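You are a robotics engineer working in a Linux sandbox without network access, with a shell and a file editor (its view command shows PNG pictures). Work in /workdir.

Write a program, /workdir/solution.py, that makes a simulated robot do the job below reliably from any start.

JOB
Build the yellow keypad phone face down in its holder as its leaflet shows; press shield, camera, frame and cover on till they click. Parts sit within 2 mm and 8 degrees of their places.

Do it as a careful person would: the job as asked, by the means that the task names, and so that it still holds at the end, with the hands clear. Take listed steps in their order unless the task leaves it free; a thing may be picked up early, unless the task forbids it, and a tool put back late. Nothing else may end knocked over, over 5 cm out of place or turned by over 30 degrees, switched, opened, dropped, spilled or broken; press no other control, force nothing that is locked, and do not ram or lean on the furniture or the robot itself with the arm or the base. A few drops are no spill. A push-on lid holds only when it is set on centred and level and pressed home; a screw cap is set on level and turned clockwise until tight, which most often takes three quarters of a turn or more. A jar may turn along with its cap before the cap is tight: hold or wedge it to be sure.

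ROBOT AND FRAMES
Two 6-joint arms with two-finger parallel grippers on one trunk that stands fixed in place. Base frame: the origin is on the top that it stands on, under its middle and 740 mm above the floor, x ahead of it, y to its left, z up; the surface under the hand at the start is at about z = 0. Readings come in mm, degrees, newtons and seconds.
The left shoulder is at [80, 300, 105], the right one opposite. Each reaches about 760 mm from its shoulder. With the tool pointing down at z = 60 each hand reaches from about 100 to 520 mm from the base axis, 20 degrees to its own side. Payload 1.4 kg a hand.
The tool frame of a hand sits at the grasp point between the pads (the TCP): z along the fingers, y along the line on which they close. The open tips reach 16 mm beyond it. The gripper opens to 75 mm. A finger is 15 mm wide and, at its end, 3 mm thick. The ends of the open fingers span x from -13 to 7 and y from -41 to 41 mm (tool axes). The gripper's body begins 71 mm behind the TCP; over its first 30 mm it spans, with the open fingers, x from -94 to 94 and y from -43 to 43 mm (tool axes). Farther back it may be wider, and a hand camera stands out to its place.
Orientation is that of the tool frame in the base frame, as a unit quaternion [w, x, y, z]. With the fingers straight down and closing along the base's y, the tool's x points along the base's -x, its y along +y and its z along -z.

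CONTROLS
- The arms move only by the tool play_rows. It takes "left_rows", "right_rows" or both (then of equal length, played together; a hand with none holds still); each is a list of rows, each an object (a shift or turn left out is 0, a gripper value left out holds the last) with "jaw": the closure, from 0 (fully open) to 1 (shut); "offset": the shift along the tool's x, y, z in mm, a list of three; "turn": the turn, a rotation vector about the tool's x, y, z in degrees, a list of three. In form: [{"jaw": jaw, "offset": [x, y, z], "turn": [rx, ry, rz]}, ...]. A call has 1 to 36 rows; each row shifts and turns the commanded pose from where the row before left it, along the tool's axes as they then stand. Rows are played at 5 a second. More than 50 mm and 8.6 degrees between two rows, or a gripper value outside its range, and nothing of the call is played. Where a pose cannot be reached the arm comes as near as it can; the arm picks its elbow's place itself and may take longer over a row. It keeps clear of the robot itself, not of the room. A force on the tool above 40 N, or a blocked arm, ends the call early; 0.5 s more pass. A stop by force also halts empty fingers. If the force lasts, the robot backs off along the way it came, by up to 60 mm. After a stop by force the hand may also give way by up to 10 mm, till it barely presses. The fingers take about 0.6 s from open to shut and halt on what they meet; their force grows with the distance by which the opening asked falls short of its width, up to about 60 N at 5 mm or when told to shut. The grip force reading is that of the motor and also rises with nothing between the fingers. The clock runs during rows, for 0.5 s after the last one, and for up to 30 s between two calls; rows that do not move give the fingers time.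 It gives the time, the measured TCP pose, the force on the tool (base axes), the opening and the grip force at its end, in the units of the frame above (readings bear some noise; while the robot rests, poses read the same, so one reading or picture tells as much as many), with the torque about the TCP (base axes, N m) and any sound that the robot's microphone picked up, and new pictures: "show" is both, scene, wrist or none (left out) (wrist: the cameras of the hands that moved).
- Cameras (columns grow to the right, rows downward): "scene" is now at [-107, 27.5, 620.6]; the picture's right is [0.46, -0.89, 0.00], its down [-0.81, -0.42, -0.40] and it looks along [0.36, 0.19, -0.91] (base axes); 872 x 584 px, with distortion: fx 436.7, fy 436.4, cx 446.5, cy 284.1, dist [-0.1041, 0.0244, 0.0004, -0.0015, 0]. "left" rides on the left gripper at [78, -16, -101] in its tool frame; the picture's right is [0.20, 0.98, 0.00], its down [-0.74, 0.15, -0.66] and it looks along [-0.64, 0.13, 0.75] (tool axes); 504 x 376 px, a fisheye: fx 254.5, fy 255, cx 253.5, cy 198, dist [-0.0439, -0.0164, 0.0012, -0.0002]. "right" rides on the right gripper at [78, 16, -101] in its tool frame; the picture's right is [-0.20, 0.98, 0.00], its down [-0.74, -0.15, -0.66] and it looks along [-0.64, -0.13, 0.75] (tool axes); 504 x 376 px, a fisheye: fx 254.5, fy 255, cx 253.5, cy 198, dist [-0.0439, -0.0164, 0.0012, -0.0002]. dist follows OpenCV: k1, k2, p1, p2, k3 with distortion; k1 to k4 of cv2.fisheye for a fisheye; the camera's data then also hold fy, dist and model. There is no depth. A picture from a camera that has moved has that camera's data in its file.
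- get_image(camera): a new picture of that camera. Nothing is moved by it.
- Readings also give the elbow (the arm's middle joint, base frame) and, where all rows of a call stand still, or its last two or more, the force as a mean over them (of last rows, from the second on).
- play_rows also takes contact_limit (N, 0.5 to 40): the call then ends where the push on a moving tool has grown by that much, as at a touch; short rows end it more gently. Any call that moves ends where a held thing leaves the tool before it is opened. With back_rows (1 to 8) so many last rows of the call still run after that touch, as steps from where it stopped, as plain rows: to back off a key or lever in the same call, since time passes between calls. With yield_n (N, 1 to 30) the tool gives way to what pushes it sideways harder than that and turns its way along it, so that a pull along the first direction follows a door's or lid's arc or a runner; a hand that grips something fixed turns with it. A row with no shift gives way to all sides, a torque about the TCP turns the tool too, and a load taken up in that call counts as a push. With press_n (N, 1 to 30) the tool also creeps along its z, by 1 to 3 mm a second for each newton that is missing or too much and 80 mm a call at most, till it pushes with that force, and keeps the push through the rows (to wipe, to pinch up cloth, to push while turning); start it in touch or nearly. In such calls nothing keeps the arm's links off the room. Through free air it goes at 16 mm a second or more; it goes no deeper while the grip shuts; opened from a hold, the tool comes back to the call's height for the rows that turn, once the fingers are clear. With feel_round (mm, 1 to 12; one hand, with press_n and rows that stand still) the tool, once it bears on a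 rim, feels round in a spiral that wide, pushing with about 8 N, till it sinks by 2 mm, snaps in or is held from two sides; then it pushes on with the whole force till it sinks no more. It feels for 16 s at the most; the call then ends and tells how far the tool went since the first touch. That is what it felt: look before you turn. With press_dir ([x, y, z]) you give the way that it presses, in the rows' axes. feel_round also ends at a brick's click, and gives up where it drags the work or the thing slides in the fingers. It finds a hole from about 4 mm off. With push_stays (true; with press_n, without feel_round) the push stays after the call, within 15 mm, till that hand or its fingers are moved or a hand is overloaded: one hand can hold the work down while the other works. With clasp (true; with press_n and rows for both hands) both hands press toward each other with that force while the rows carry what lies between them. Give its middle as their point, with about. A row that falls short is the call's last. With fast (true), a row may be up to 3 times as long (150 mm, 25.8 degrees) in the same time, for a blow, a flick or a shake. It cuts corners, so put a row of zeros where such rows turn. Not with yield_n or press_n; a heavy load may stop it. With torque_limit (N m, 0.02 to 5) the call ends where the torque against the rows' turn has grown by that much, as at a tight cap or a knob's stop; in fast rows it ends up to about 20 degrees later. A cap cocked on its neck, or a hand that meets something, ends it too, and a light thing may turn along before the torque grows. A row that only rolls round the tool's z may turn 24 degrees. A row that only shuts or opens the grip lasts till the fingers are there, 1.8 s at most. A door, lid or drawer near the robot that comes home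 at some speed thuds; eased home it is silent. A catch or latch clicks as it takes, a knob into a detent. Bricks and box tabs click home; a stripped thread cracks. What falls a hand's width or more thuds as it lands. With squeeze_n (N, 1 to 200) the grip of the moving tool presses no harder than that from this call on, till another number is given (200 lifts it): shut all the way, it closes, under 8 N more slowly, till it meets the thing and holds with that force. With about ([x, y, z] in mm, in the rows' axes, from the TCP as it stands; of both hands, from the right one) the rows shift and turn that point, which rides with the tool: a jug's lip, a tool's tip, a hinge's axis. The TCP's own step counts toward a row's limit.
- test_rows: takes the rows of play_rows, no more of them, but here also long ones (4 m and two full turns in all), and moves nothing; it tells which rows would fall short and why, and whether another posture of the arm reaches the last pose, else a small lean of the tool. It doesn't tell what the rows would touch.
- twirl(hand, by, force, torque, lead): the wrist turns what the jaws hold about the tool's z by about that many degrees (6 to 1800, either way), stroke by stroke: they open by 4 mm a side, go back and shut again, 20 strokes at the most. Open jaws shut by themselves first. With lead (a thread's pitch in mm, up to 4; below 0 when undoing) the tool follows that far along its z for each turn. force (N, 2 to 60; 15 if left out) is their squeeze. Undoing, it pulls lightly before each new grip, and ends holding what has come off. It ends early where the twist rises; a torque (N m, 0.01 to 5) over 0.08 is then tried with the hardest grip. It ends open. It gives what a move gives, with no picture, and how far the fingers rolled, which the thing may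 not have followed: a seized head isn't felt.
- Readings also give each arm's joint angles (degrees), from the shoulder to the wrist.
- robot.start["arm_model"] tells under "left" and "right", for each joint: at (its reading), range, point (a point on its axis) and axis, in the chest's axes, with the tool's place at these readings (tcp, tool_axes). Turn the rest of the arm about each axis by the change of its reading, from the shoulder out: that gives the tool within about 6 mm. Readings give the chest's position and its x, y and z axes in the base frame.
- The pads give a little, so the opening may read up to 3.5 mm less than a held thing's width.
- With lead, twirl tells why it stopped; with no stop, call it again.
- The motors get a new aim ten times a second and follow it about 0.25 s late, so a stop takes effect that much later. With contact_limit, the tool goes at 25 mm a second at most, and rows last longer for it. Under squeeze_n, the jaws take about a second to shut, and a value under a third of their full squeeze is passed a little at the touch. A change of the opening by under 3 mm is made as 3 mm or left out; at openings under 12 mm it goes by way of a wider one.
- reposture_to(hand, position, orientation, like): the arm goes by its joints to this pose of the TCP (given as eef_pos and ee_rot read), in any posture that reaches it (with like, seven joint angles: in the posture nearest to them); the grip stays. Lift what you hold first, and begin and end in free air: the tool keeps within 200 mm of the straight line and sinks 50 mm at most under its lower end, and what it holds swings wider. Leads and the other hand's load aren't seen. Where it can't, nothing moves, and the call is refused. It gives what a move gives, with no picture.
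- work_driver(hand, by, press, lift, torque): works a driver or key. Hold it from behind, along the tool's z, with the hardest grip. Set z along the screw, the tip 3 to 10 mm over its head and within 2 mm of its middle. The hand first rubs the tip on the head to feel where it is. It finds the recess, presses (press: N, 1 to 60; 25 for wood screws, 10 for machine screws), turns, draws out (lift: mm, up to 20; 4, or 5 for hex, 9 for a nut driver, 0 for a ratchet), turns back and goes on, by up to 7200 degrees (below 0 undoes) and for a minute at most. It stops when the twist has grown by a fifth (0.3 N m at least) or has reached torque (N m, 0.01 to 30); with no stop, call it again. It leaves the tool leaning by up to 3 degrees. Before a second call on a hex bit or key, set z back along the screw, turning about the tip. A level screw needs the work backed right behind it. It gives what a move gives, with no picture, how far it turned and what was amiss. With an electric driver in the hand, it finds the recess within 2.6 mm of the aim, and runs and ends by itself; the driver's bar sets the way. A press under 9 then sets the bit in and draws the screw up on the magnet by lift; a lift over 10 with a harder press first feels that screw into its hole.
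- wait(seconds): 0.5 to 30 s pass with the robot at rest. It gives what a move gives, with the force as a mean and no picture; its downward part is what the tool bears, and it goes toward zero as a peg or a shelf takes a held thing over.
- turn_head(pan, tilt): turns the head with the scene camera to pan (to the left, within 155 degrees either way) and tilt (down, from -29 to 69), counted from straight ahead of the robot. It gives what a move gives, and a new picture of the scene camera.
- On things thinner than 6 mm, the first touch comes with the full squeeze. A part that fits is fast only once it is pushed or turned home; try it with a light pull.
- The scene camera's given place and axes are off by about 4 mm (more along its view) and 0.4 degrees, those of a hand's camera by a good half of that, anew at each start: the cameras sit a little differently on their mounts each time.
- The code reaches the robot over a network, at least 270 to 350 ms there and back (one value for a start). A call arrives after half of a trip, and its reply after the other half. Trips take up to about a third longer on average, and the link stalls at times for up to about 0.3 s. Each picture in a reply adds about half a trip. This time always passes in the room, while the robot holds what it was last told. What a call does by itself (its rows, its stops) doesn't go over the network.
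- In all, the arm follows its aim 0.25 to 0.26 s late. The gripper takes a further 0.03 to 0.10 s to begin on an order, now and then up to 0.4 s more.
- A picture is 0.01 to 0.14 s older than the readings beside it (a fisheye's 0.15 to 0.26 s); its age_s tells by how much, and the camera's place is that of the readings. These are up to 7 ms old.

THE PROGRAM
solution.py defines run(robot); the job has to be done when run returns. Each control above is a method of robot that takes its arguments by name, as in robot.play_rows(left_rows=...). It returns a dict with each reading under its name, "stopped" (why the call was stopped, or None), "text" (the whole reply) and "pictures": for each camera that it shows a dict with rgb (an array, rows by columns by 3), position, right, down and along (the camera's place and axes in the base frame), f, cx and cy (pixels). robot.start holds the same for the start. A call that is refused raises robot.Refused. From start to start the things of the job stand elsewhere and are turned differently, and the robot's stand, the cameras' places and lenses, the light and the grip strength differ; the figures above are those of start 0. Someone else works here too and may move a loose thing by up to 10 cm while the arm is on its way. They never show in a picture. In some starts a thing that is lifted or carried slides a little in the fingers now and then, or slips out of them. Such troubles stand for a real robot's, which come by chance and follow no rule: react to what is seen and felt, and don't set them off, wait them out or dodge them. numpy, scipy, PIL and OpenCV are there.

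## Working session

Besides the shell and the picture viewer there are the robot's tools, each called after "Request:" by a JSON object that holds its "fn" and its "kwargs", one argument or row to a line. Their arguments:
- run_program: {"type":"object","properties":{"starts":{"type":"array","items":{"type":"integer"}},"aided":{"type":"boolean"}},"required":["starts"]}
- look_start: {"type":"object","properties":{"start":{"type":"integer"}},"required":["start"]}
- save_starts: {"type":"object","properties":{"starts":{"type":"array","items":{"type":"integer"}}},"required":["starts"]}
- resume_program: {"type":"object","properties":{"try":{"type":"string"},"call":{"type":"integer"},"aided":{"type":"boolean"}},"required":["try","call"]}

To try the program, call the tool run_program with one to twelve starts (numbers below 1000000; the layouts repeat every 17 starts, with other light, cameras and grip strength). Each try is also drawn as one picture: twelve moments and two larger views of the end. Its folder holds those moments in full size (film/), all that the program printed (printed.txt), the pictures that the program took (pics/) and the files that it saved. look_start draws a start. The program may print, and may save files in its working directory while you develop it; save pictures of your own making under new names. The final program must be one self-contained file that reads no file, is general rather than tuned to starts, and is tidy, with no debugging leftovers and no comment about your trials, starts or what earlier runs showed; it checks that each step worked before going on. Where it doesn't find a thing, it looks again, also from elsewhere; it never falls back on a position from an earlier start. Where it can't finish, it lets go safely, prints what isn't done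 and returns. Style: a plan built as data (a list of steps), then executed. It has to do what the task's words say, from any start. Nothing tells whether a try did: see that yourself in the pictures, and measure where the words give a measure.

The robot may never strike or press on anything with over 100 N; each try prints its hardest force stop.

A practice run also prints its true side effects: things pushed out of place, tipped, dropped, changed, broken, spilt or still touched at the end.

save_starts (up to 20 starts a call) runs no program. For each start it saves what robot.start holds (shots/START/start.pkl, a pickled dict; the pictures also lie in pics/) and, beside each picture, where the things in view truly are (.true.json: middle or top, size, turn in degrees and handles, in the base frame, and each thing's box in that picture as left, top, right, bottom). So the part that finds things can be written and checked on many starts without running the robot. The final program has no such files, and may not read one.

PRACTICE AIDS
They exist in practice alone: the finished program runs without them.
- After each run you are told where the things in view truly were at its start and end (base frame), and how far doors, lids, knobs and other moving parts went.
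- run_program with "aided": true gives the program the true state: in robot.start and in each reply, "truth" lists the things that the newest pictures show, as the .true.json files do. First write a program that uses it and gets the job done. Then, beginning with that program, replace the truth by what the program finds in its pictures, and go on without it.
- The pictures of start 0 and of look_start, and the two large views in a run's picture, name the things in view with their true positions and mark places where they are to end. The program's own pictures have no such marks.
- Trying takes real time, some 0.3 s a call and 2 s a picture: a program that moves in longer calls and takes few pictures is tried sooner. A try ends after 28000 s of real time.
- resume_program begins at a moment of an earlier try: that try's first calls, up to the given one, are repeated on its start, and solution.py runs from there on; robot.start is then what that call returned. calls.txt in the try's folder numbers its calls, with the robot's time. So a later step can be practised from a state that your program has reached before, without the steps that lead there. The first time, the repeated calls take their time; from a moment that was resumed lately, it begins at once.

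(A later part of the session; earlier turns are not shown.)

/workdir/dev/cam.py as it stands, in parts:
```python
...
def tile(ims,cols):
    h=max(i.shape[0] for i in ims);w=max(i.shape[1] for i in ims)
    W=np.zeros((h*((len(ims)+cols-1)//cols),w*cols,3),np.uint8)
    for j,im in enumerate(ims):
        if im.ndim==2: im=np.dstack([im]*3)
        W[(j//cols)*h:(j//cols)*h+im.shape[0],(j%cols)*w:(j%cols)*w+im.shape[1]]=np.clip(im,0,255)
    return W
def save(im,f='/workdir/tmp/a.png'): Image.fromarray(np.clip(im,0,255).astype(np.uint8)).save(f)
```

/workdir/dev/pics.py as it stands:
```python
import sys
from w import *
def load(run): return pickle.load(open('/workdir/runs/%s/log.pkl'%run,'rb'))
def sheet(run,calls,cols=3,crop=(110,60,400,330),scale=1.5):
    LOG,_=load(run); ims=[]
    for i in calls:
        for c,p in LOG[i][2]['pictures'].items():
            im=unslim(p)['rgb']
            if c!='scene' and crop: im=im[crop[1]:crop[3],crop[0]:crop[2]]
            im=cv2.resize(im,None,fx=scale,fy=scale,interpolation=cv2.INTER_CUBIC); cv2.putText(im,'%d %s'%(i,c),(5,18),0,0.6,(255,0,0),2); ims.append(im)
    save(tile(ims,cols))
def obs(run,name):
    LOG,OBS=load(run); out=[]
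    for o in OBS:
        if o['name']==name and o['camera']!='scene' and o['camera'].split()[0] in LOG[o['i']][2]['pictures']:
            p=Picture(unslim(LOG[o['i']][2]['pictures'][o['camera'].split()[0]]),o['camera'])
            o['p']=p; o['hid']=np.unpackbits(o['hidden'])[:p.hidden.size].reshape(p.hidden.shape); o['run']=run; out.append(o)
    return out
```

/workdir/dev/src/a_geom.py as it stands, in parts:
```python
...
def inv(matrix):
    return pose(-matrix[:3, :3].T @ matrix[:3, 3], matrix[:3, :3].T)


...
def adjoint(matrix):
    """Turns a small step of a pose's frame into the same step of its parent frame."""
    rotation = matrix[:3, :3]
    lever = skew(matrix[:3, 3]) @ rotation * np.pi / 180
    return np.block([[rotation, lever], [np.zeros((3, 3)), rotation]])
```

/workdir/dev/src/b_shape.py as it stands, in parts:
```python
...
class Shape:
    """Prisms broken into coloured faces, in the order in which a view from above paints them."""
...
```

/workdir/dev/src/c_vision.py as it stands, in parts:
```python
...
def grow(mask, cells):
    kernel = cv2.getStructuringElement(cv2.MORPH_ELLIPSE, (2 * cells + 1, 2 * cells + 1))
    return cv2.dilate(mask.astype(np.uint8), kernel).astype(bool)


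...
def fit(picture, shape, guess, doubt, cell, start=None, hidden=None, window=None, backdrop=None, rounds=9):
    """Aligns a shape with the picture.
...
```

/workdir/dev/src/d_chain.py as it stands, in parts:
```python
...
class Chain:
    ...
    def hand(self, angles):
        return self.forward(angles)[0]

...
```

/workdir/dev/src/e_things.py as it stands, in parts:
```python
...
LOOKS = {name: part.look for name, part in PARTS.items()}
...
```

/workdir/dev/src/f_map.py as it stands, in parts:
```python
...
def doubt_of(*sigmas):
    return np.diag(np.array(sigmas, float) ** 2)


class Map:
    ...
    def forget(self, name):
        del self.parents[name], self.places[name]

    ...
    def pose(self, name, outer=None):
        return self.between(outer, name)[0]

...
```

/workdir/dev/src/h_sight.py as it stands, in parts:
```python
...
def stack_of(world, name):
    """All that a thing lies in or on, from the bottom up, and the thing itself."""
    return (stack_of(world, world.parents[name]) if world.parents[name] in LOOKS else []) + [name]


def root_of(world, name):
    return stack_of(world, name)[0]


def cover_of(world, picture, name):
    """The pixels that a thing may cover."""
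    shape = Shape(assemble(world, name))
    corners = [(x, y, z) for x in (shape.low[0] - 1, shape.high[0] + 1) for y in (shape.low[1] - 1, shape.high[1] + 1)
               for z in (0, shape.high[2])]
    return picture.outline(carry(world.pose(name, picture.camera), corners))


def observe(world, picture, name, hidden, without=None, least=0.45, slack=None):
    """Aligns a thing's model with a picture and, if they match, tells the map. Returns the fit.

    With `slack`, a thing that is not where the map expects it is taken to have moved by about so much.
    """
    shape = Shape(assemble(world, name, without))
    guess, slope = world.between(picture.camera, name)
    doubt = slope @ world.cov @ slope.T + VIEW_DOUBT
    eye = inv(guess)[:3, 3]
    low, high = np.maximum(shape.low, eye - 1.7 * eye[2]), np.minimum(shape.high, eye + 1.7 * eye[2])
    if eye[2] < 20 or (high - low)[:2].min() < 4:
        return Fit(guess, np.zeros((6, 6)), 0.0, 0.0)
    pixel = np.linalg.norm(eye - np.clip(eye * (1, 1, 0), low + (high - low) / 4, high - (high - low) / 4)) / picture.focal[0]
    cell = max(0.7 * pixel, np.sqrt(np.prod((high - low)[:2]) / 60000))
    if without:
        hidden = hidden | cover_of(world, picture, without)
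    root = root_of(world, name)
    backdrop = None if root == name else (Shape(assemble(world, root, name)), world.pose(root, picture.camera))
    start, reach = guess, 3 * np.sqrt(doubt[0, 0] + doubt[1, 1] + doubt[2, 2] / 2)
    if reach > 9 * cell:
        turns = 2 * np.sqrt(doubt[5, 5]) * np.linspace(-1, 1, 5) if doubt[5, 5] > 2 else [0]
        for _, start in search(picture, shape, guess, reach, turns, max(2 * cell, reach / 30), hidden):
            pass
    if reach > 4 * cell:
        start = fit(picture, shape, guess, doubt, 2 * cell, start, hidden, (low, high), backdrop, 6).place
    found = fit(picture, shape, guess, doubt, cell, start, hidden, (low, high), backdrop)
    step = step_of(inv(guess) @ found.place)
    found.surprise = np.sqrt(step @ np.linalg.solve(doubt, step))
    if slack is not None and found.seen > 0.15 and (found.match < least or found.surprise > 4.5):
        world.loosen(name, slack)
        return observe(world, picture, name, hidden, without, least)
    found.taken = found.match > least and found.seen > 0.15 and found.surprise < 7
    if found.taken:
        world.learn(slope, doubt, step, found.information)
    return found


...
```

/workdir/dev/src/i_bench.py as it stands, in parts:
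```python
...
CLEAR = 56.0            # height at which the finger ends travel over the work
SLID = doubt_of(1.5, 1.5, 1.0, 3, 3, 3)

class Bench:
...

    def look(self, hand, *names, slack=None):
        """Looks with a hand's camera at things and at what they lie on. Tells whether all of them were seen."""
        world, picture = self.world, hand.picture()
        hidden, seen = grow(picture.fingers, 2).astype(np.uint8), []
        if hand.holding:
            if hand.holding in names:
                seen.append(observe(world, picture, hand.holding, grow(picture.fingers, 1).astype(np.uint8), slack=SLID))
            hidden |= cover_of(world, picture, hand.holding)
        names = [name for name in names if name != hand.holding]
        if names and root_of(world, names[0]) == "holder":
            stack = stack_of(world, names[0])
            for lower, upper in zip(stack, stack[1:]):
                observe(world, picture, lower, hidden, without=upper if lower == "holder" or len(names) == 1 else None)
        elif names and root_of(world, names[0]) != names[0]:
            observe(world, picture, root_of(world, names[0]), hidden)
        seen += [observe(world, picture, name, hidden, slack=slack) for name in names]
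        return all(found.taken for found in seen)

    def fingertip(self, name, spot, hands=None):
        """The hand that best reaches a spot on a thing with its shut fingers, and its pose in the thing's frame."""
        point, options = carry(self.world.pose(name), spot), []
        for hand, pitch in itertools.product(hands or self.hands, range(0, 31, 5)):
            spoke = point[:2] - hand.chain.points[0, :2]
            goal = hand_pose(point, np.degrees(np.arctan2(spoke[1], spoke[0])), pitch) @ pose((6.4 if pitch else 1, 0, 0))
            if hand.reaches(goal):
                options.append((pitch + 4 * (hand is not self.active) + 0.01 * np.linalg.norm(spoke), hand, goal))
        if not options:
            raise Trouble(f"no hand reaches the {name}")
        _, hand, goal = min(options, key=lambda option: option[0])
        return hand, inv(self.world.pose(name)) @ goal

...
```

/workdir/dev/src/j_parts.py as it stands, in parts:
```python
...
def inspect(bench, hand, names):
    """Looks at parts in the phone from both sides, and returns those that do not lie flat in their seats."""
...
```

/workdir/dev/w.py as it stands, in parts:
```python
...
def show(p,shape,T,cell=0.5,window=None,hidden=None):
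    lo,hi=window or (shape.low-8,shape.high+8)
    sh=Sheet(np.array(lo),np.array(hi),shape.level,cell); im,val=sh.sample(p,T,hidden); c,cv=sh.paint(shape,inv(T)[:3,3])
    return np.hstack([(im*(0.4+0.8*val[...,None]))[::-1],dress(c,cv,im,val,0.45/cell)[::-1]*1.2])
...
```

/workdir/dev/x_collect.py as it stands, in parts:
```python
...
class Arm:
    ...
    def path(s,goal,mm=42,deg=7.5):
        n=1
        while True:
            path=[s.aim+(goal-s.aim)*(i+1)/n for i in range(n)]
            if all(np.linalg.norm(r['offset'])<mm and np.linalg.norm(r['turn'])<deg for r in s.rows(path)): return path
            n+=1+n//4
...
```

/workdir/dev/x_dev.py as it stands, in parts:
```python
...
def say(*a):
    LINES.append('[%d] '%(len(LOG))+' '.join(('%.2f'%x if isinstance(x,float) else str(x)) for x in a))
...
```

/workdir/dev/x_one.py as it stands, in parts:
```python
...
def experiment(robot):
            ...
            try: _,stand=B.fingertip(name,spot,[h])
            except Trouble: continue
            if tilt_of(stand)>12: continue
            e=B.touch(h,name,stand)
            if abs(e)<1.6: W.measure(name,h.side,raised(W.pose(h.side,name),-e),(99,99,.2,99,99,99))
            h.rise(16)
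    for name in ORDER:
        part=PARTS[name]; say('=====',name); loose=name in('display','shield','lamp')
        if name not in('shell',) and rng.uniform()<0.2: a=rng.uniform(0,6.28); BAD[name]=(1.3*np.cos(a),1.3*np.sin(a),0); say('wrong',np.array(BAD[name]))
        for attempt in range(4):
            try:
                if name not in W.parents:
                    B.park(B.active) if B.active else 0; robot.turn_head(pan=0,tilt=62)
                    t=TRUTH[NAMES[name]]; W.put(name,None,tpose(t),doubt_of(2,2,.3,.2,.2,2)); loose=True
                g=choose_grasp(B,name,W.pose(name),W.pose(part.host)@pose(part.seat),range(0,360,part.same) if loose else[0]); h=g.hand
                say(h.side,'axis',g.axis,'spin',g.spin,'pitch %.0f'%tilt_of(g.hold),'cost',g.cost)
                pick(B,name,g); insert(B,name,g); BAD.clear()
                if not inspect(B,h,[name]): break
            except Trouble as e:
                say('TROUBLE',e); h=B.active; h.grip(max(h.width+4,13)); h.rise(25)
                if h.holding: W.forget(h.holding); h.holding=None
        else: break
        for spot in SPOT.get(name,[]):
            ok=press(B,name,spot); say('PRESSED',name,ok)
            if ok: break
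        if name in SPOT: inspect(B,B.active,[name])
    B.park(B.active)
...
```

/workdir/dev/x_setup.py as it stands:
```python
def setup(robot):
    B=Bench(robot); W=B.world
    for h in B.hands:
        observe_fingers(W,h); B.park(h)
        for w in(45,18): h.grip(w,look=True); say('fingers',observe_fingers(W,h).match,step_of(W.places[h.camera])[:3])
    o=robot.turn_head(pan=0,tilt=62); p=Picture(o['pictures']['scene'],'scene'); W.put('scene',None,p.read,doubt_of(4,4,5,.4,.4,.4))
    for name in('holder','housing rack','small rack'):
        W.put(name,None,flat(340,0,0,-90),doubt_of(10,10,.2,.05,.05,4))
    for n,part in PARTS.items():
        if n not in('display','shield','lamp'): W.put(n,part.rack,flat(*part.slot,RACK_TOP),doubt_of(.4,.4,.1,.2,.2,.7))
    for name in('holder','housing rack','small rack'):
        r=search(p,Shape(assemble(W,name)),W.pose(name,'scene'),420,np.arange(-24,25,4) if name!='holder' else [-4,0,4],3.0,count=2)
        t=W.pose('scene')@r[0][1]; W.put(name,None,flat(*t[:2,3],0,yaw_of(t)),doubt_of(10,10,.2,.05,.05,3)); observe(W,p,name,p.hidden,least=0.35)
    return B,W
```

```bash
cd /workdir; awk '/^\[12[6-9]\]|^\[13[0-9]\]/' runs/016_start7/lines.txt | cut -c1-130 | head -50; echo; awk '/^\[9[6-7]\]/' runs/016_start0/lines.txt | cut -c1-130;  echo "######## 9"; grep -v "   see" runs/016_start9/lines.txt | grep -v "in hand\|pick err\|  open\|fingers 0\|touch" | cut -c1-200; cat dev/w.py
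```

```text
[126]    see housing rack m 0.72 v 0.82 s 1.61 [-0.51 -0.32  0.19 -0.04  0.07  0.01]
[126]    see board m 0.80 v 1.00 s 0.95 [-0.11  0.12 -0.13  0.02  0.03  0.  ]
[127]    see housing rack m 0.73 v 0.82 s 1.28 [ 0.36 -0.08  0.29 -0.03 -0.01 -0.05]
[127]    see board m 0.79 v 1.00 s 0.72 [ 0.05  0.08  0.12 -0.03  0.01 -0.01]
[127]   pick err [ 0.39 -0.56 -0.48 -0.37  0.02  0.04] 3
[129]    see board m 0.73 v 0.94 s 1.36 [-0.19 -0.3  -0.07  0.    0.15 -0.07]
[129]   in hand [-0.03 -0.06 -0.39 -0.13  0.18  0.05] 47.10
[130]    see board m 0.66 v 0.94 s 1.66 [-0.05 -0.24  0.25 -0.14  0.01  0.02]
[130]    see holder m 0.89 v 0.38 s 2.80 [ 1.22 -0.89 -0.13  0.04 -0.06 -0.11]
[130]    see shell m 0.48 v 0.12 s 0.94 [ 0.2  -0.02  0.01  0.    0.01 -0.01]
[130] TROUBLE the board and the shell are not both to be seen
[134] right axis 0 spin 0 pitch 0 cost 9.23
[135]    see board m 0.68 v 1.00 s 7.10 [-0.68  0.54  2.63 -1.08 -2.22 -0.05]
[135]    see board m 0.68 v 1.00 s 7.10 [-0.68  0.54  2.63 -1.08 -2.22 -0.05]
[135] TROUBLE the board is not where it was
[139] right axis 0 spin 0 pitch 0 cost 9.23

[96] left axis 0 spin 0 pitch 0 cost 8.45
[97]    see display m 0.43 v 1.00 s 0.94 [ 1.47  2.19  0.53  0.08 -0.05 -0.48]
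[97]    see display m 0.43 v 1.00 s 0.94 [ 1.47  2.19  0.53  0.08 -0.05 -0.48]
[97] TROUBLE the display is not where it was
######## 9
[27] ===== shell
[27] left axis 0 spin 0 pitch 0 cost 10.22
[41]   lined [ 0.77  1.04  9.09  0.38 -0.37  0.24] 4
[42]   down  [ 0.51  0.38  0.96 -0.55  0.34  0.15] [0.51 0.38] [-3.2, 2.6, 1.4] [] [[346.0, -31.0, 28.0], [23.0, 33.0], -90.0, 1]
[48] RESULT shell [-0.24 -0.1  -0.55 -0.61 -1.01  0.  ] 3 [[345.0, -30.0, 27.0], [22.0, 31.0], -90.0, 0]
[48] ===== earpiece
[48] wrong [ 0.96 -0.87  0.  ]
[48] right axis 0 spin 0 pitch 0 cost 10.28
[60]   lined [ 0.4   1.64  5.82  0.51  0.06 -0.07] 2
[61]   down  [ 0.29  1.67  3.64  0.24 -0.25  0.07] [0.57 2.91] [-3.2, -2.8, 2.2] [] [[401.0, -30.0, 31.0], [28.0, 35.0], -90.0, 10]
[67] RESULT earpiece [-0.12 -0.13  0.47 -1.01  0.42 -0.55] 3 [[400.0, -30.0, 25.0], [24.0, 27.0], -90.0, 0]
[67] ===== keypad
[67] right axis 1 spin 0 pitch 0 cost 8.76
[79]   lined [-0.87  0.7   6.84  0.56  0.45  0.17] 3
[80]   down  [ 0.16 -0.13  0.33 -0.21 -0.51  0.17] [ 0.16 -0.13] [-1.1, -2.2, 1.0] [] [[313.0, -30.0, 25.0], [22.0, 28.0], -90.0, 1]
[86] RESULT keypad [ 0.05 -0.08  0.12  0.68 -0.36 -0.24] 3 [[313.0, -30.0, 25.0], [22.0, 27.0], -90.0, 0]
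[86] ===== display
[86] wrong [ 0.56 -1.17  0.  ]
[88] left axis 0 spin 0 pitch 0 cost 10.45
[102]   lined [ 1.64  1.05  4.11  0.41 -0.67  0.01] 5
[103]   down  [ 0.22 -0.35  0.06 -0.07 -0.3  -0.02] [ 0.22 -0.35] [-1.5, 0.8, 1.5] [] [[366.0, -30.0, 26.0], [23.0, 28.0], -90.0, 1]
[109] RESULT display [ 0.2  -0.62  0.49  0.37  0.64 -0.08] 3 [[366.0, -30.0, 25.0], [24.0, 27.0], -90.0, 0]
[109] ===== board
[109] left axis 0 spin 0 pitch 0 cost 10.22
[126]   lined [-0.29 -0.37  1.92  0.07 -0.22 -0.17] 6
[127]   down  [-0.1  -0.45 -0.07 -0.16 -0.11 -0.06] [-0.09 -0.5 ] [-0.1, -0.2, 3.2] [] [[345.0, -29.0, 30.0], [28.0, 31.0], -90.0, 1]
[133] RESULT board [-0.14 -0.61  0.22 -0.35 -0.01 -0.02] 3 [[344.0, -29.0, 29.0], [28.0, 31.0], -90.0, 0]
[133] ===== camera
[133] right axis 0 spin 0 pitch 0 cost 9.84
[146]   lined [-0.6   1.07  9.5   1.19  0.07  0.12] 3
[147]   down  [ 0.29  2.36  0.91  0.53 -0.77  0.27] [0.29 2.36] [0.1, -0.4, 2.3] [] [[397.0, -30.0, 33.0], [31.0, 36.0], -90.0, 2]
[156]   lined [ 0.1  -1.32  2.54 -0.42  0.26 -0.06] 7
[157]   down  [ 1.   -3.3   0.69  0.58 -0.04  0.12] [ 1.  -3.3] [-3.5, -2.1, 1.3] [] [[393.0, -30.0, 33.0], [31.0, 36.0], -90.0, 3]
[164]   lined [-0.91  1.29  9.38  1.67  0.29  0.13] 6
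[165]   down  [-0.05  2.4   1.32  1.84 -0.75  0.59] [-0.05  2.4 ] [-3.4, -1.9, 1.9] [] [[397.0, -29.0, 33.0], [31.0, 36.0], -90.0, 3]
[173]   lined [ 0.01 -0.8   1.98  0.31  0.27  0.02] 7
[174]   down  [ 0.08 -2.22  1.25  1.76  0.03 -0.5 ] [ 0.08 -2.22] [-1.8, -2.0, 1.6] [] [[394.0, -29.0, 34.0], [31.0, 36.0], -91.0, 5]
[176]   lined [-0.2   0.55  4.96  0.77 -0.01  0.1 ] 1
[177]   down  [-0.08  0.7   1.35  0.45 -0.24  0.08] [-0.08  0.7 ] [-1.4, -1.0, 1.9] [] [[397.0, -29.0, 34.0], [31.0, 36.0], -90.0, 7]
[184] RESULT camera [-0.06 -0.04 -1.16 -4.47 -3.45 -6.01] 3 [[397.0, -29.0, 32.0], [30.0, 34.0], -90.0, 0]
[190]   press 8 [ 0.09  1.4   1.78 -1.54  2.22 -0.27] [-1.2, -1.7, 6.7] []
[191]   press 14 [-0.2   1.6   0.35 -1.6   2.23 -0.25] [1.5, 0.0, 13.9] []
[192]   press 20 [-0.74  1.9  -2.   -1.83  2.42 -0.19] [-0.3, -1.2, 18.7] ['heard: snap']
[194] PRESSED camera True
[197] RESULT camera [-0.36 -0.91 -0.63  1.32 -1.98 -7.04] 3 [[397.0, -29.0, 31.0], [29.0, 33.0], -91.0, 0]
[197] ===== shield
[199] right axis 1 spin 180 pitch 10 cost 21.49
[208]   lined [ 0.35 -0.45  5.19 -0.48 -0.33 -0.  ] 0
[209]   down  [ 0.51  0.11  0.82 -0.12  0.04  0.12] [0.51 0.11] [-1.8, -1.1, 2.0] [] [[377.0, -37.0, 32.0], [30.0, 35.0], 90.0, 1]
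[215] RESULT shield [ 0.    0.29  1.73  0.64 -0.22 -0.19] 3 [[377.0, -37.0, 32.0], [30.0, 34.0], 90.0, 0]
[215] right axis 1 spin 180 pitch 0 cost 9.77
[228]   lined [ 0.48 -0.97  5.52 -0.67 -0.19  0.22] 2
[229]   down  [ 0.33 -0.39  1.32 -0.41 -0.01  0.23] [ 0.33 -0.39] [-1.1, -1.6, 3.0] [] [[378.0, -37.0, 32.0], [30.0, 35.0], 90.0, 2]
[235] RESULT shield [-0.14  0.08  1.61  0.19 -0.48 -0.27] 3 [[378.0, -37.0, 32.0], [30.0, 34.0], 90.0, 0]
[235] right axis 1 spin 180 pitch 0 cost 9.78
[258]   lined [-0.16 -0.27  3.03 -0.63 -0.09  0.17] 7
[259]   down  [-0.21  0.13  0.92 -0.3   0.09  0.14] [-0.21  0.13] [-1.4, -1.3, 2.5] [] [[378.0, -38.0, 32.0], [30.0, 35.0], 90.0, 2]
[265] RESULT shield [-0.32 -0.05  1.31  0.46 -0.69 -0.38] 3 [[378.0, -38.0, 32.0], [30.0, 34.0], 90.0, 0]
[265] right axis 1 spin 180 pitch 0 cost 9.77
[287]   lined [ 1.66 -1.84 15.86 -0.97 -0.88  0.22] 7
[288]   down  [ 0.13 -0.12  1.43  0.55  0.71  0.19] [ 0.13 -0.12] [-1.6, -2.1, 2.0] [] [[378.0, -38.0, 32.0], [30.0, 35.0], 90.0, 2]
[294] RESULT shield [ 0.17 -0.36  1.49  0.71 -0.61 -0.35] 3 [[378.0, -37.0, 32.0], [30.0, 34.0], 90.0, 0]
# loads the final-style sources for offline work
import glob, pickle, time, json, os
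for f in sorted(glob.glob('/workdir/dev/src/*.py')): exec(compile(open(f).read(),f,'exec'))
from cam import tile, save
np.set_printoptions(linewidth=200,suppress=True,precision=2)
def unslim(p): return dict(p,rgb=cv2.imdecode(np.frombuffer(p['rgb'],np.uint8),1)) if isinstance(p['rgb'],bytes) else p
def unslim_reply(o): return dict(o,pictures={c:unslim(p) for c,p in (o.get('pictures') or {}).items()})
def tpose(t): return flat(*t['centre'][:2],t['foot_top_z'][0],t['yaw'])
S8=[0,1,2,3,4,5,6,8,10,12,13,14]
NAMES={'shell':'front shell','keypad':'rubber keypad','display':'display module','earpiece':'blue earpiece','board':'circuit board','lamp':'torch lamp','motor':'vibration motor','speaker':'ringer speaker','sim':'sim card','battery':'green battery','shield':'shield can','camera':'square camera','frame':'inner frame','cover':'battery cover'}
def show(p,shape,T,cell=0.5,window=None,hidden=None):
    lo,hi=window or (shape.low-8,shape.high+8)
    sh=Sheet(np.array(lo),np.array(hi),shape.level,cell); im,val=sh.sample(p,T,hidden); c,cv=sh.paint(shape,inv(T)[:3,3])
    return np.hstack([(im*(0.4+0.8*val[...,None]))[::-1],dress(c,cv,im,val,0.45/cell)[::-1]*1.2])
class Fake:
    def __init__(s,start): s.start=start
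```

```bash
cd /workdir; awk '/^\[5[4-9]\]|^\[6[0-8]\]/' runs/016_start13/lines.txt | grep -v "holder\|rack" | cut -c1-130; cd dev; python -c "
from pics import *
sheet('016_start13',[54,56,57,61,62,66],crop=(170,130,340,270),scale=3)
"
```

```text
[54]    see earpiece m 0.86 v 1.00 s 0.49 [-0.02  0.1   0.05 -0.   -0.    0.  ]
[54]   pick err [-0.29  0.54  0.19 -0.08  0.09  0.05] 5
[56]    see earpiece m 0.66 v 0.70 s 2.03 [-0.34  1.54  0.33 -2.47  2.73 -3.72]
[56]    see earpiece m 0.66 v 0.70 s 2.03 [-0.34  1.54  0.33 -2.47  2.73 -3.72]
[56]   in hand [-1.82 -0.33 -0.15 -2.73 -2.37  3.72] 15.30
[57]    see earpiece m 0.77 v 0.71 s 0.92 [-0.12 -0.03 -0.11 -1.13  1.09 -0.43]
[57]    see shell m 0.75 v 0.69 s 1.53 [-0.12  0.27  0.28  0.02 -0.1  -0.08]
[57]   in hand [-1.83 -0.42 -0.06 -3.84 -3.47  4.14] 15.30
[58]    see earpiece m 0.70 v 0.71 s 1.31 [-0.06  0.14  0.24  0.84  0.34  0.04]
[58]    see shell m 0.75 v 0.63 s 0.73 [-0.   -0.1   0.08 -0.03  0.08 -0.04]
[59]    see shell m 0.74 v 0.63 s 0.95 [-0.12  0.06 -0.01 -0.07  0.02 -0.06]
[60]    see shell m 0.75 v 0.63 s 1.27 [-0.04 -0.15  0.31 -0.11  0.04  0.  ]
[61]    see shell m 0.74 v 0.63 s 0.92 [-0.04  0.15 -0.16 -0.02  0.06 -0.05]
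[61]   lined [ 0.6   0.89  6.87  0.96 -0.4   0.02] 2
[62]    see earpiece m 0.73 v 0.71 s 0.61 [-0.05  0.04  0.08  0.44  0.36  0.11]
[62]    see shell m 0.76 v 0.63 s 1.16 [-0.01  0.1  -0.16 -0.15  0.05  0.03]
[62]   down  [ 0.1  -0.28  1.12  0.32  0.26  0.17] [ 0.1  -0.28] [-2.3, 0.7, 2.3] [] [[398.0, 169.0, 30.0], [27.0, 33.0], -86.0, 8
[64]   open 20.30 []
[66]    see shell m 0.76 v 0.70 s 0.46 [ 0.    0.08  0.04 -0.02  0.03 -0.11]
[66]    see earpiece m 0.82 v 1.00 s 1.48 [ 0.1  -0.98 -0.68 -6.82 -0.74  3.24]
[67]    see shell m 0.76 v 0.83 s 1.99 [ 0.26 -0.53  0.11  0.02 -0.04  0.09]
[67]    see earpiece m 0.83 v 0.58 s 0.92 [-0.03 -0.23  0.34 -1.47 -0.3   0.24]
[68]    see shell m 0.75 v 0.49 s 2.48 [-0.49  0.19  0.21  0.02  0.01 -0.06]
[68]    see earpiece m 0.91 v 1.00 s 3.00 [ 0.23 -1.04  0.29 -3.98  1.66  1.61]
[68] RESULT earpiece [  0.27  -2.05   0.23 -12.35   0.6    4.94] 3 [[398.0, 169.0, 27.0], [24.0, 30.0], -86.0, 19]
[68] left axis 0 spin 0 pitch 0 cost 8.04
```

View /workdir/tmp/a.png

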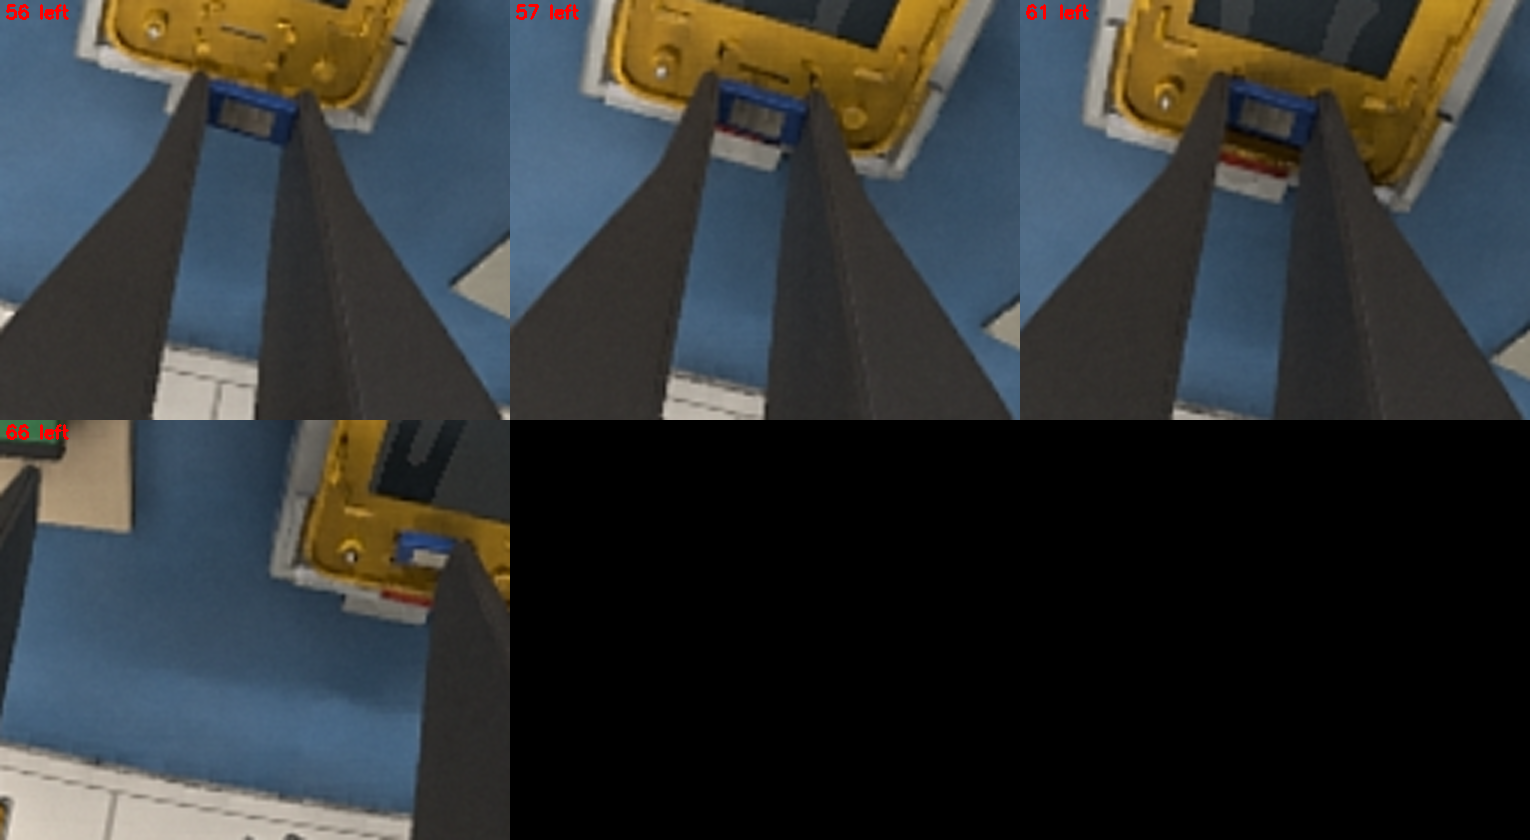

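```bash
cd /workdir/dev; python -c "
from pics import *
LOG,OBS=load('016_start9')
for t in LOG[0][2].get('truth',[]): print({k:v for k,v in t.items() if k not in('box',)})
" | cut -c1-260 | head -40; cat cam.py | head -40
```

```text
{'name': 'front shell', 'centre': [411.0, 99.0, 18.0], 'size': [56.0, 134.0, 9.0], 'yaw': -86.0, 'tilt': 0, 'foot_top_z': [13.0, 22.0]}
{'name': 'rubber keypad', 'centre': [174.0, -121.0, 16.0], 'size': [45.0, 47.0, 5.0], 'yaw': -93.0, 'tilt': 0, 'foot_top_z': [13.0, 18.0]}
{'name': 'display module', 'centre': [224.0, 34.0, 2.0], 'size': [42.0, 52.0, 4.0], 'yaw': -152.0, 'tilt': 0, 'foot_top_z': [0.0, 4.0]}
{'name': 'blue earpiece', 'centre': [149.0, -197.0, 15.0], 'size': [16.0, 8.0, 4.0], 'yaw': -93.0, 'tilt': 0, 'foot_top_z': [13.0, 17.0]}
{'name': 'circuit board', 'centre': [405.0, 185.0, 15.0], 'size': [48.0, 125.0, 3.0], 'yaw': -86.0, 'tilt': 0, 'foot_top_z': [13.0, 16.0]}
{'name': 'torch lamp', 'centre': [445.0, -80.0, 2.0], 'size': [8.0, 8.0, 4.0], 'yaw': 87.0, 'tilt': 0, 'foot_top_z': [0.0, 4.0]}
{'name': 'vibration motor', 'centre': [299.0, -203.0, 16.0], 'size': [7.0, 15.0, 5.0], 'yaw': -93.0, 'tilt': 0, 'foot_top_z': [13.0, 18.0]}
{'name': 'ringer speaker', 'centre': [338.0, -205.0, 15.0], 'size': [22.0, 15.0, 5.0], 'yaw': -93.0, 'tilt': 0, 'foot_top_z': [13.0, 18.0]}
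{'name': 'sim card', 'centre': [376.0, -207.0, 13.0], 'size': [25.0, 15.0, 1.0], 'yaw': -93.0, 'tilt': 0, 'foot_top_z': [13.0, 14.0]}
{'name': 'green battery', 'centre': [342.0, -128.0, 16.0], 'size': [38.0, 56.0, 5.0], 'yaw': -93.0, 'tilt': 0, 'foot_top_z': [13.0, 18.0]}
{'name': 'shield can', 'centre': [486.0, -42.0, 2.0], 'size': [26.0, 18.0, 4.0], 'yaw': 74.0, 'tilt': 0, 'foot_top_z': [0.0, 4.0]}
{'name': 'square camera', 'centre': [224.0, -200.0, 15.0], 'size': [9.0, 9.0, 4.0], 'yaw': -93.0, 'tilt': 0, 'foot_top_z': [13.0, 17.0]}
{'name': 'inner frame', 'centre': [398.0, 271.0, 18.0], 'size': [56.0, 134.0, 9.0], 'yaw': -86.0, 'tilt': 0, 'foot_top_z': [13.0, 22.0]}
{'name': 'battery cover', 'centre': [392.0, 357.0, 17.0], 'size': [56.0, 134.0, 7.0], 'yaw': -86.0, 'tilt': 0, 'foot_top_z': [13.0, 20.0]}
{'name': 'housing rack', 'centre': [402.0, 228.0, 7.0], 'size': [340.0, 160.0, 13.0], 'yaw': -86.0, 'tilt': 0, 'foot_top_z': [0.0, 13.0]}
{'name': 'zoom lens', 'centre': [330.0, -372.0, 48.0], 'size': [44.0, 44.0, 95.0], 'yaw': -90.0, 'tilt': 0, 'foot_top_z': [0.0, 95.0]}
import numpy as np, cv2, json, pickle
from base import *
from PIL import Image
class Cam:
    def __init__(s,pic):
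        s.rgb=pic['rgb']; s.p=np.array(pic['position'],float)
        u,_,vt=np.linalg.svd(np.array([pic['right'],pic['down'],pic['along']],float).T); s.R=u@vt
        s.f=np.array([pic['f'],pic['fy']]); s.c=np.array([pic['cx'],pic['cy']]); s.k=np.array(pic['dist']); s.fish=pic['model']=='fisheye'
    def projc(s,X):
        k=s.k
        if s.fish:
            r=np.hypot(X[...,0],X[...,1])+1e-9; t=np.arctan2(r,X[...,2]); t2=t*t
            d=t*(1+t2*(k[0]+t2*(k[1]+t2*(k[2]+t2*k[3]))))/r
            return X[...,:2]*d[...,None]*s.f+s.c
        x=X[...,0]/X[...,2];y=X[...,1]/X[...,2];r2=x*x+y*y
        d=1+r2*(k[0]+r2*(k[1]+r2*k[4]))
        return np.stack([x*d+2*k[2]*x*y+k[3]*(r2+2*x*x),y*d+k[2]*(r2+2*y*y)+2*k[3]*x*y],-1)*s.f+s.c
    def proj(s,X): return s.projc((X-s.p)@s.R)
    def rayc(s,uv):
        m=(np.asarray(uv,float)-s.c)/s.f;k=s.k
        if s.fish:
            d=np.hypot(m[...,0],m[...,1])+1e-9;t=d.copy()
            for _ in range(12):
                t2=t*t;t=d/(1+t2*(k[0]+t2*(k[1]+t2*(k[2]+t2*k[3]))))
            return np.concatenate([m*(np.sin(t)/d)[...,None],np.cos(t)[...,None]],-1)
        x=m.copy()
        for _ in range(15):
            X=np.concatenate([x,np.ones_like(x[...,:1])],-1)
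            x=x+m-(s.projc(X)-s.c)/s.f
        X=np.concatenate([x,np.ones_like(x[...,:1])],-1); return X/np.linalg.norm(X,axis=-1,keepdims=True)
    def onplane(s,uv,z):
        d=s.rayc(uv)@s.R.T; return s.p+d*((z-s.p[2])/d[...,2])[...,None]
    def ortho(s,c,R,w,h,res,interp=cv2.INTER_CUBIC):
        """view of plane through c with axes R[:,0] (right), R[:,1] (up)"""
        xs=(np.arange(int(round(w/res)))+.5)*res-w/2; ys=h/2-(np.arange(int(round(h/res)))+.5)*res
        X=np.asarray(c,float)+xs[None,:,None]*R[:,0]+ys[:,None,None]*R[:,1]
        uv=s.proj(X).astype(np.float32)
        return cv2.remap(s.rgb,uv[...,0],uv[...,1],interp)
def load(f):
    d=json.load(open(f.replace('.png','.json'))); d['rgb']=np.array(Image.open(f).convert('RGB')); return Cam(d)
```

```bash
cd /workdir/dev; python -c "
from pics import *
ims=[]
for run,idx in (('016_start9',[3,12]),('016_start0',[6,12])):
    O=[o for o in obs(run,'shell')]
    for k in idx:
        o=O[k]; ims.append(show(o['p'],Shape(LOOKS['shell']),o['fit'][0],0.3,((-32,-71),(32,71)),o['hid'])); print(o['i'],o['fit'][2:],inv(o['fit'][0])[:3,3])
save(cv2.resize(tile(ims,4),None,fx=1.1,fy=1.1))
"
```

```text
31 (0.6751918792724609, 1.0) [ 19.21 -80.42 119.7 ]
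56 (0.748405933380127, 0.6211679577827454) [-16.17 -20.9  126.77]
35 (0.6198372840881348, 0.9474873542785645) [ 20.84 -76.33 115.82]
50 (0.7883564829826355, 0.647430956363678) [ 20.17 -24.56 124.52]
```

View /workdir/tmp/a.png

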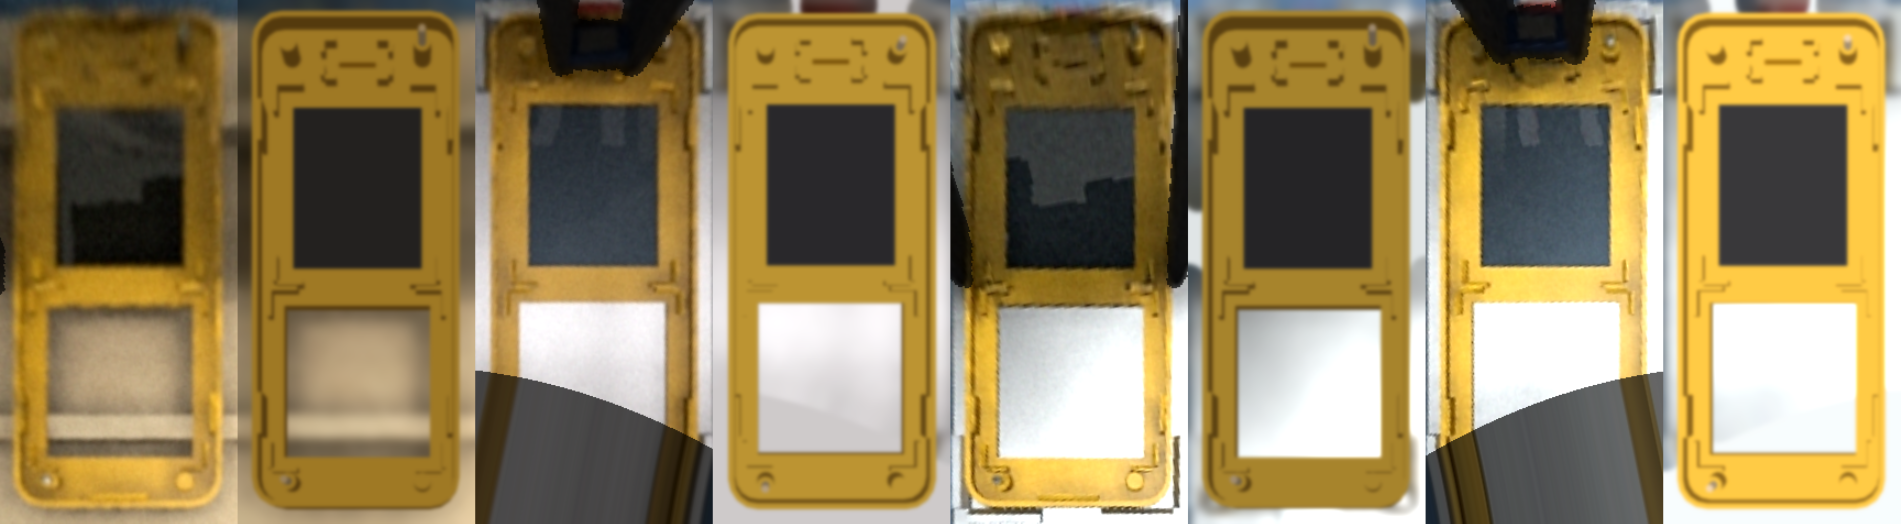

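```bash
cd /workdir/dev; cat > coll.py <<'E'
# collects observations per thing into /workdir/dev/db/<name>.pkl (crops not needed: keeps refs to pictures)
from pics import *
import collections
os.makedirs('db',exist_ok=True)
D=collections.defaultdict(list)
for r in sorted(os.listdir('/workdir/runs')):
    if int(r[:3])<int(sys.argv[1]) or not os.path.exists('/workdir/runs/%s/log.pkl'%r): continue
    try: LOG,OBS=load(r)
    except Exception as e: print(r,e); continue
    last={}
    for o in OBS:
        if o['camera']=='scene' or 'snap' not in o or 'hidden' not in o: continue
        side=o['camera'].split()[0]; pics=LOG[o['i']][2]['pictures']
        if side not in pics or o['fit'][3]<0.3 or o['fit'][2]<0.3: continue
        key=(o['name'],o['snap'][0].get(o['name'])); eye=inv(o['fit'][0])[:3,3]
        if key in last and np.linalg.norm(eye-last[key])<(8 if key[1] not in('left','right') else 0.3): continue
        last[key]=eye
        D[o['name']].append(dict(o,run=r,pic=pics[side]))
for n,v in D.items():
    pickle.dump(v,open('db/%s.pkl'%n,'wb')); print(n,len(v),dict(collections.Counter(o['snap'][0][n] for o in v)),np.round(np.percentile([o['fit'][2] for o in v],[10,50,90]),2))
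E
python coll.py 10
```

```text
holder 285 {None: 285} [0.77 0.87 0.91]
housing rack 114 {None: 114} [0.67 0.75 0.78]
shell 208 {'housing rack': 38, 'left': 28, 'holder': 133, 'right': 9} [0.59 0.74 0.78]
small rack 155 {None: 155} [0.74 0.81 0.86]
earpiece 105 {'small rack': 41, 'left': 14, 'shell': 30, 'right': 20} [0.67 0.86 0.91]
display 54 {None: 23, 'left': 9, 'shell': 13, 'right': 9} [0.51 0.74 0.81]
keypad 78 {'small rack': 28, 'left': 7, 'shell': 23, 'right': 20} [0.82 0.9  0.93]
board 148 {'housing rack': 45, 'left': 9, 'shell': 78, 'right': 9, None: 7} [0.64 0.8  0.84]
camera 41 {'small rack': 15, 'right': 10, 'board': 16} [0.57 0.75 0.93]
shield 44 {None: 10, 'right': 12, 'board': 22} [0.8  0.9  0.93]
motor 15 {'small rack': 11, 'board': 2, 'right': 2} [0.68 0.88 0.91]
lamp 11 {None: 6, 'right': 3, 'board': 2} [0.57 0.84 0.94]
sim 12 {'small rack': 9, 'right': 2, 'board': 1} [0.9  0.93 0.94]
speaker 11 {'small rack': 9, 'right': 1, 'board': 1} [0.85 0.87 0.92]
frame 12 {'housing rack': 8, 'left': 2, 'shell': 2} [0.67 0.72 0.75]
battery 27 {'small rack': 27} [0.81 0.83 0.86]
cover 6 {'housing rack': 6} [0.84 0.86 0.88]
```

```bash
cd /workdir/dev; python - <<'E'
import re
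p='src/h_sight.py'; s=open(p).read()
s=s.replace('''def observe(world, picture, name, hidden, without=None, least=0.45, slack=None):
    """Aligns a thing's model with a picture and, if they match, tells the map. Returns the fit.

    With `slack`, a thing that is not where the map expects it is taken to have moved by about so much.
    """''','''def observe(world, picture, name, hidden, without=None, least=0.36, slack=None, over=None):
    """Aligns a thing's model with a picture and, if they match, tells the map. Returns the fit.

    With `slack`, a thing that is not where the map expects it is taken to have moved by about so much.
    `over` names what is behind a held thing.
    """''')
s=s.replace("    root = root_of(world, name)\n    backdrop","    root = over or root_of(world, name)\n    backdrop")
s=s.replace("return observe(world, picture, name, hidden, without, least)","return observe(world, picture, name, hidden, without, least, over=over)")
open(p,'w').write(s)
p='src/i_bench.py'; s=open(p).read()
a=s.index("    def look("); b=s.index("    def fingertip")
s=s[:a]+'''    def look(self, hand, *names, slack=None):
        """Looks with a hand's camera at things and at what they lie on. Tells whether all of them were seen."""
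        world, picture = self.world, hand.picture()
        hidden, seen = grow(picture.fingers, 2).astype(np.uint8), []
        if hand.holding:
            hidden |= cover_of(world, picture, hand.holding)
        lying = [name for name in names if name != hand.holding]
        stack = stack_of(world, lying[0]) if lying else [None]
        for lower, upper in zip(stack, stack[1:]):
            observe(world, picture, lower, hidden, without=upper if len(lying) == 1 and stack[0] == "holder" else None)
        seen += [observe(world, picture, name, hidden, slack=slack) for name in lying]
        if hand.holding in names:
            turned = adjoint(world.pose(hand.side, hand.holding))
            seen.append(observe(world, picture, hand.holding, grow(picture.fingers, 1).astype(np.uint8),
                                slack=turned @ SLID @ turned.T, over=stack[0]))
        return all(found.taken or found.seen < 0.15 for found in seen) and any(found.taken for found in seen)

'''+s[b:]
s=s.replace("SLID = doubt_of(1.5, 1.5, 1.0, 3, 3, 3)","SLID = doubt_of(1.5, 0.02, 1.0, 0.05, 3, 0.05)      # in the hand's frame\nSHIFTED = doubt_of(1.5, 1.5, 1.0, 3, 3, 3)")
open(p,'w').write(s)
p='src/j_parts.py'; s=open(p).read()
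s=s.replace("slack=SLID","slack=SHIFTED")
open(p,'w').write(s)
p='x_one.py'; s=open(p).read()
s=s.replace("rng.uniform()<0.2","rng.uniform()<0.0")
s=s.replace("[0]); h=g.hand","[0])\n                if g is None: say('NO GRASP'); W.forget(name); break\n                h=g.hand")
s=s.replace("if not inspect(B,h,[name]): break","inspect(B,h,[name]); break")
s=s.replace("        else: break\n","        if W.parents.get(name)!=part.host:\n            if loose: continue\n            break\n")
s=s.replace("for attempt in range(4)","for attempt in range(2)")
s=s.replace("if ok: break","if ok and name!='frame': break")
open(p,'w').write(s)
E
./mk.sh x_dev.py x_setup.py x_one.py
```

```text
(no output)
```

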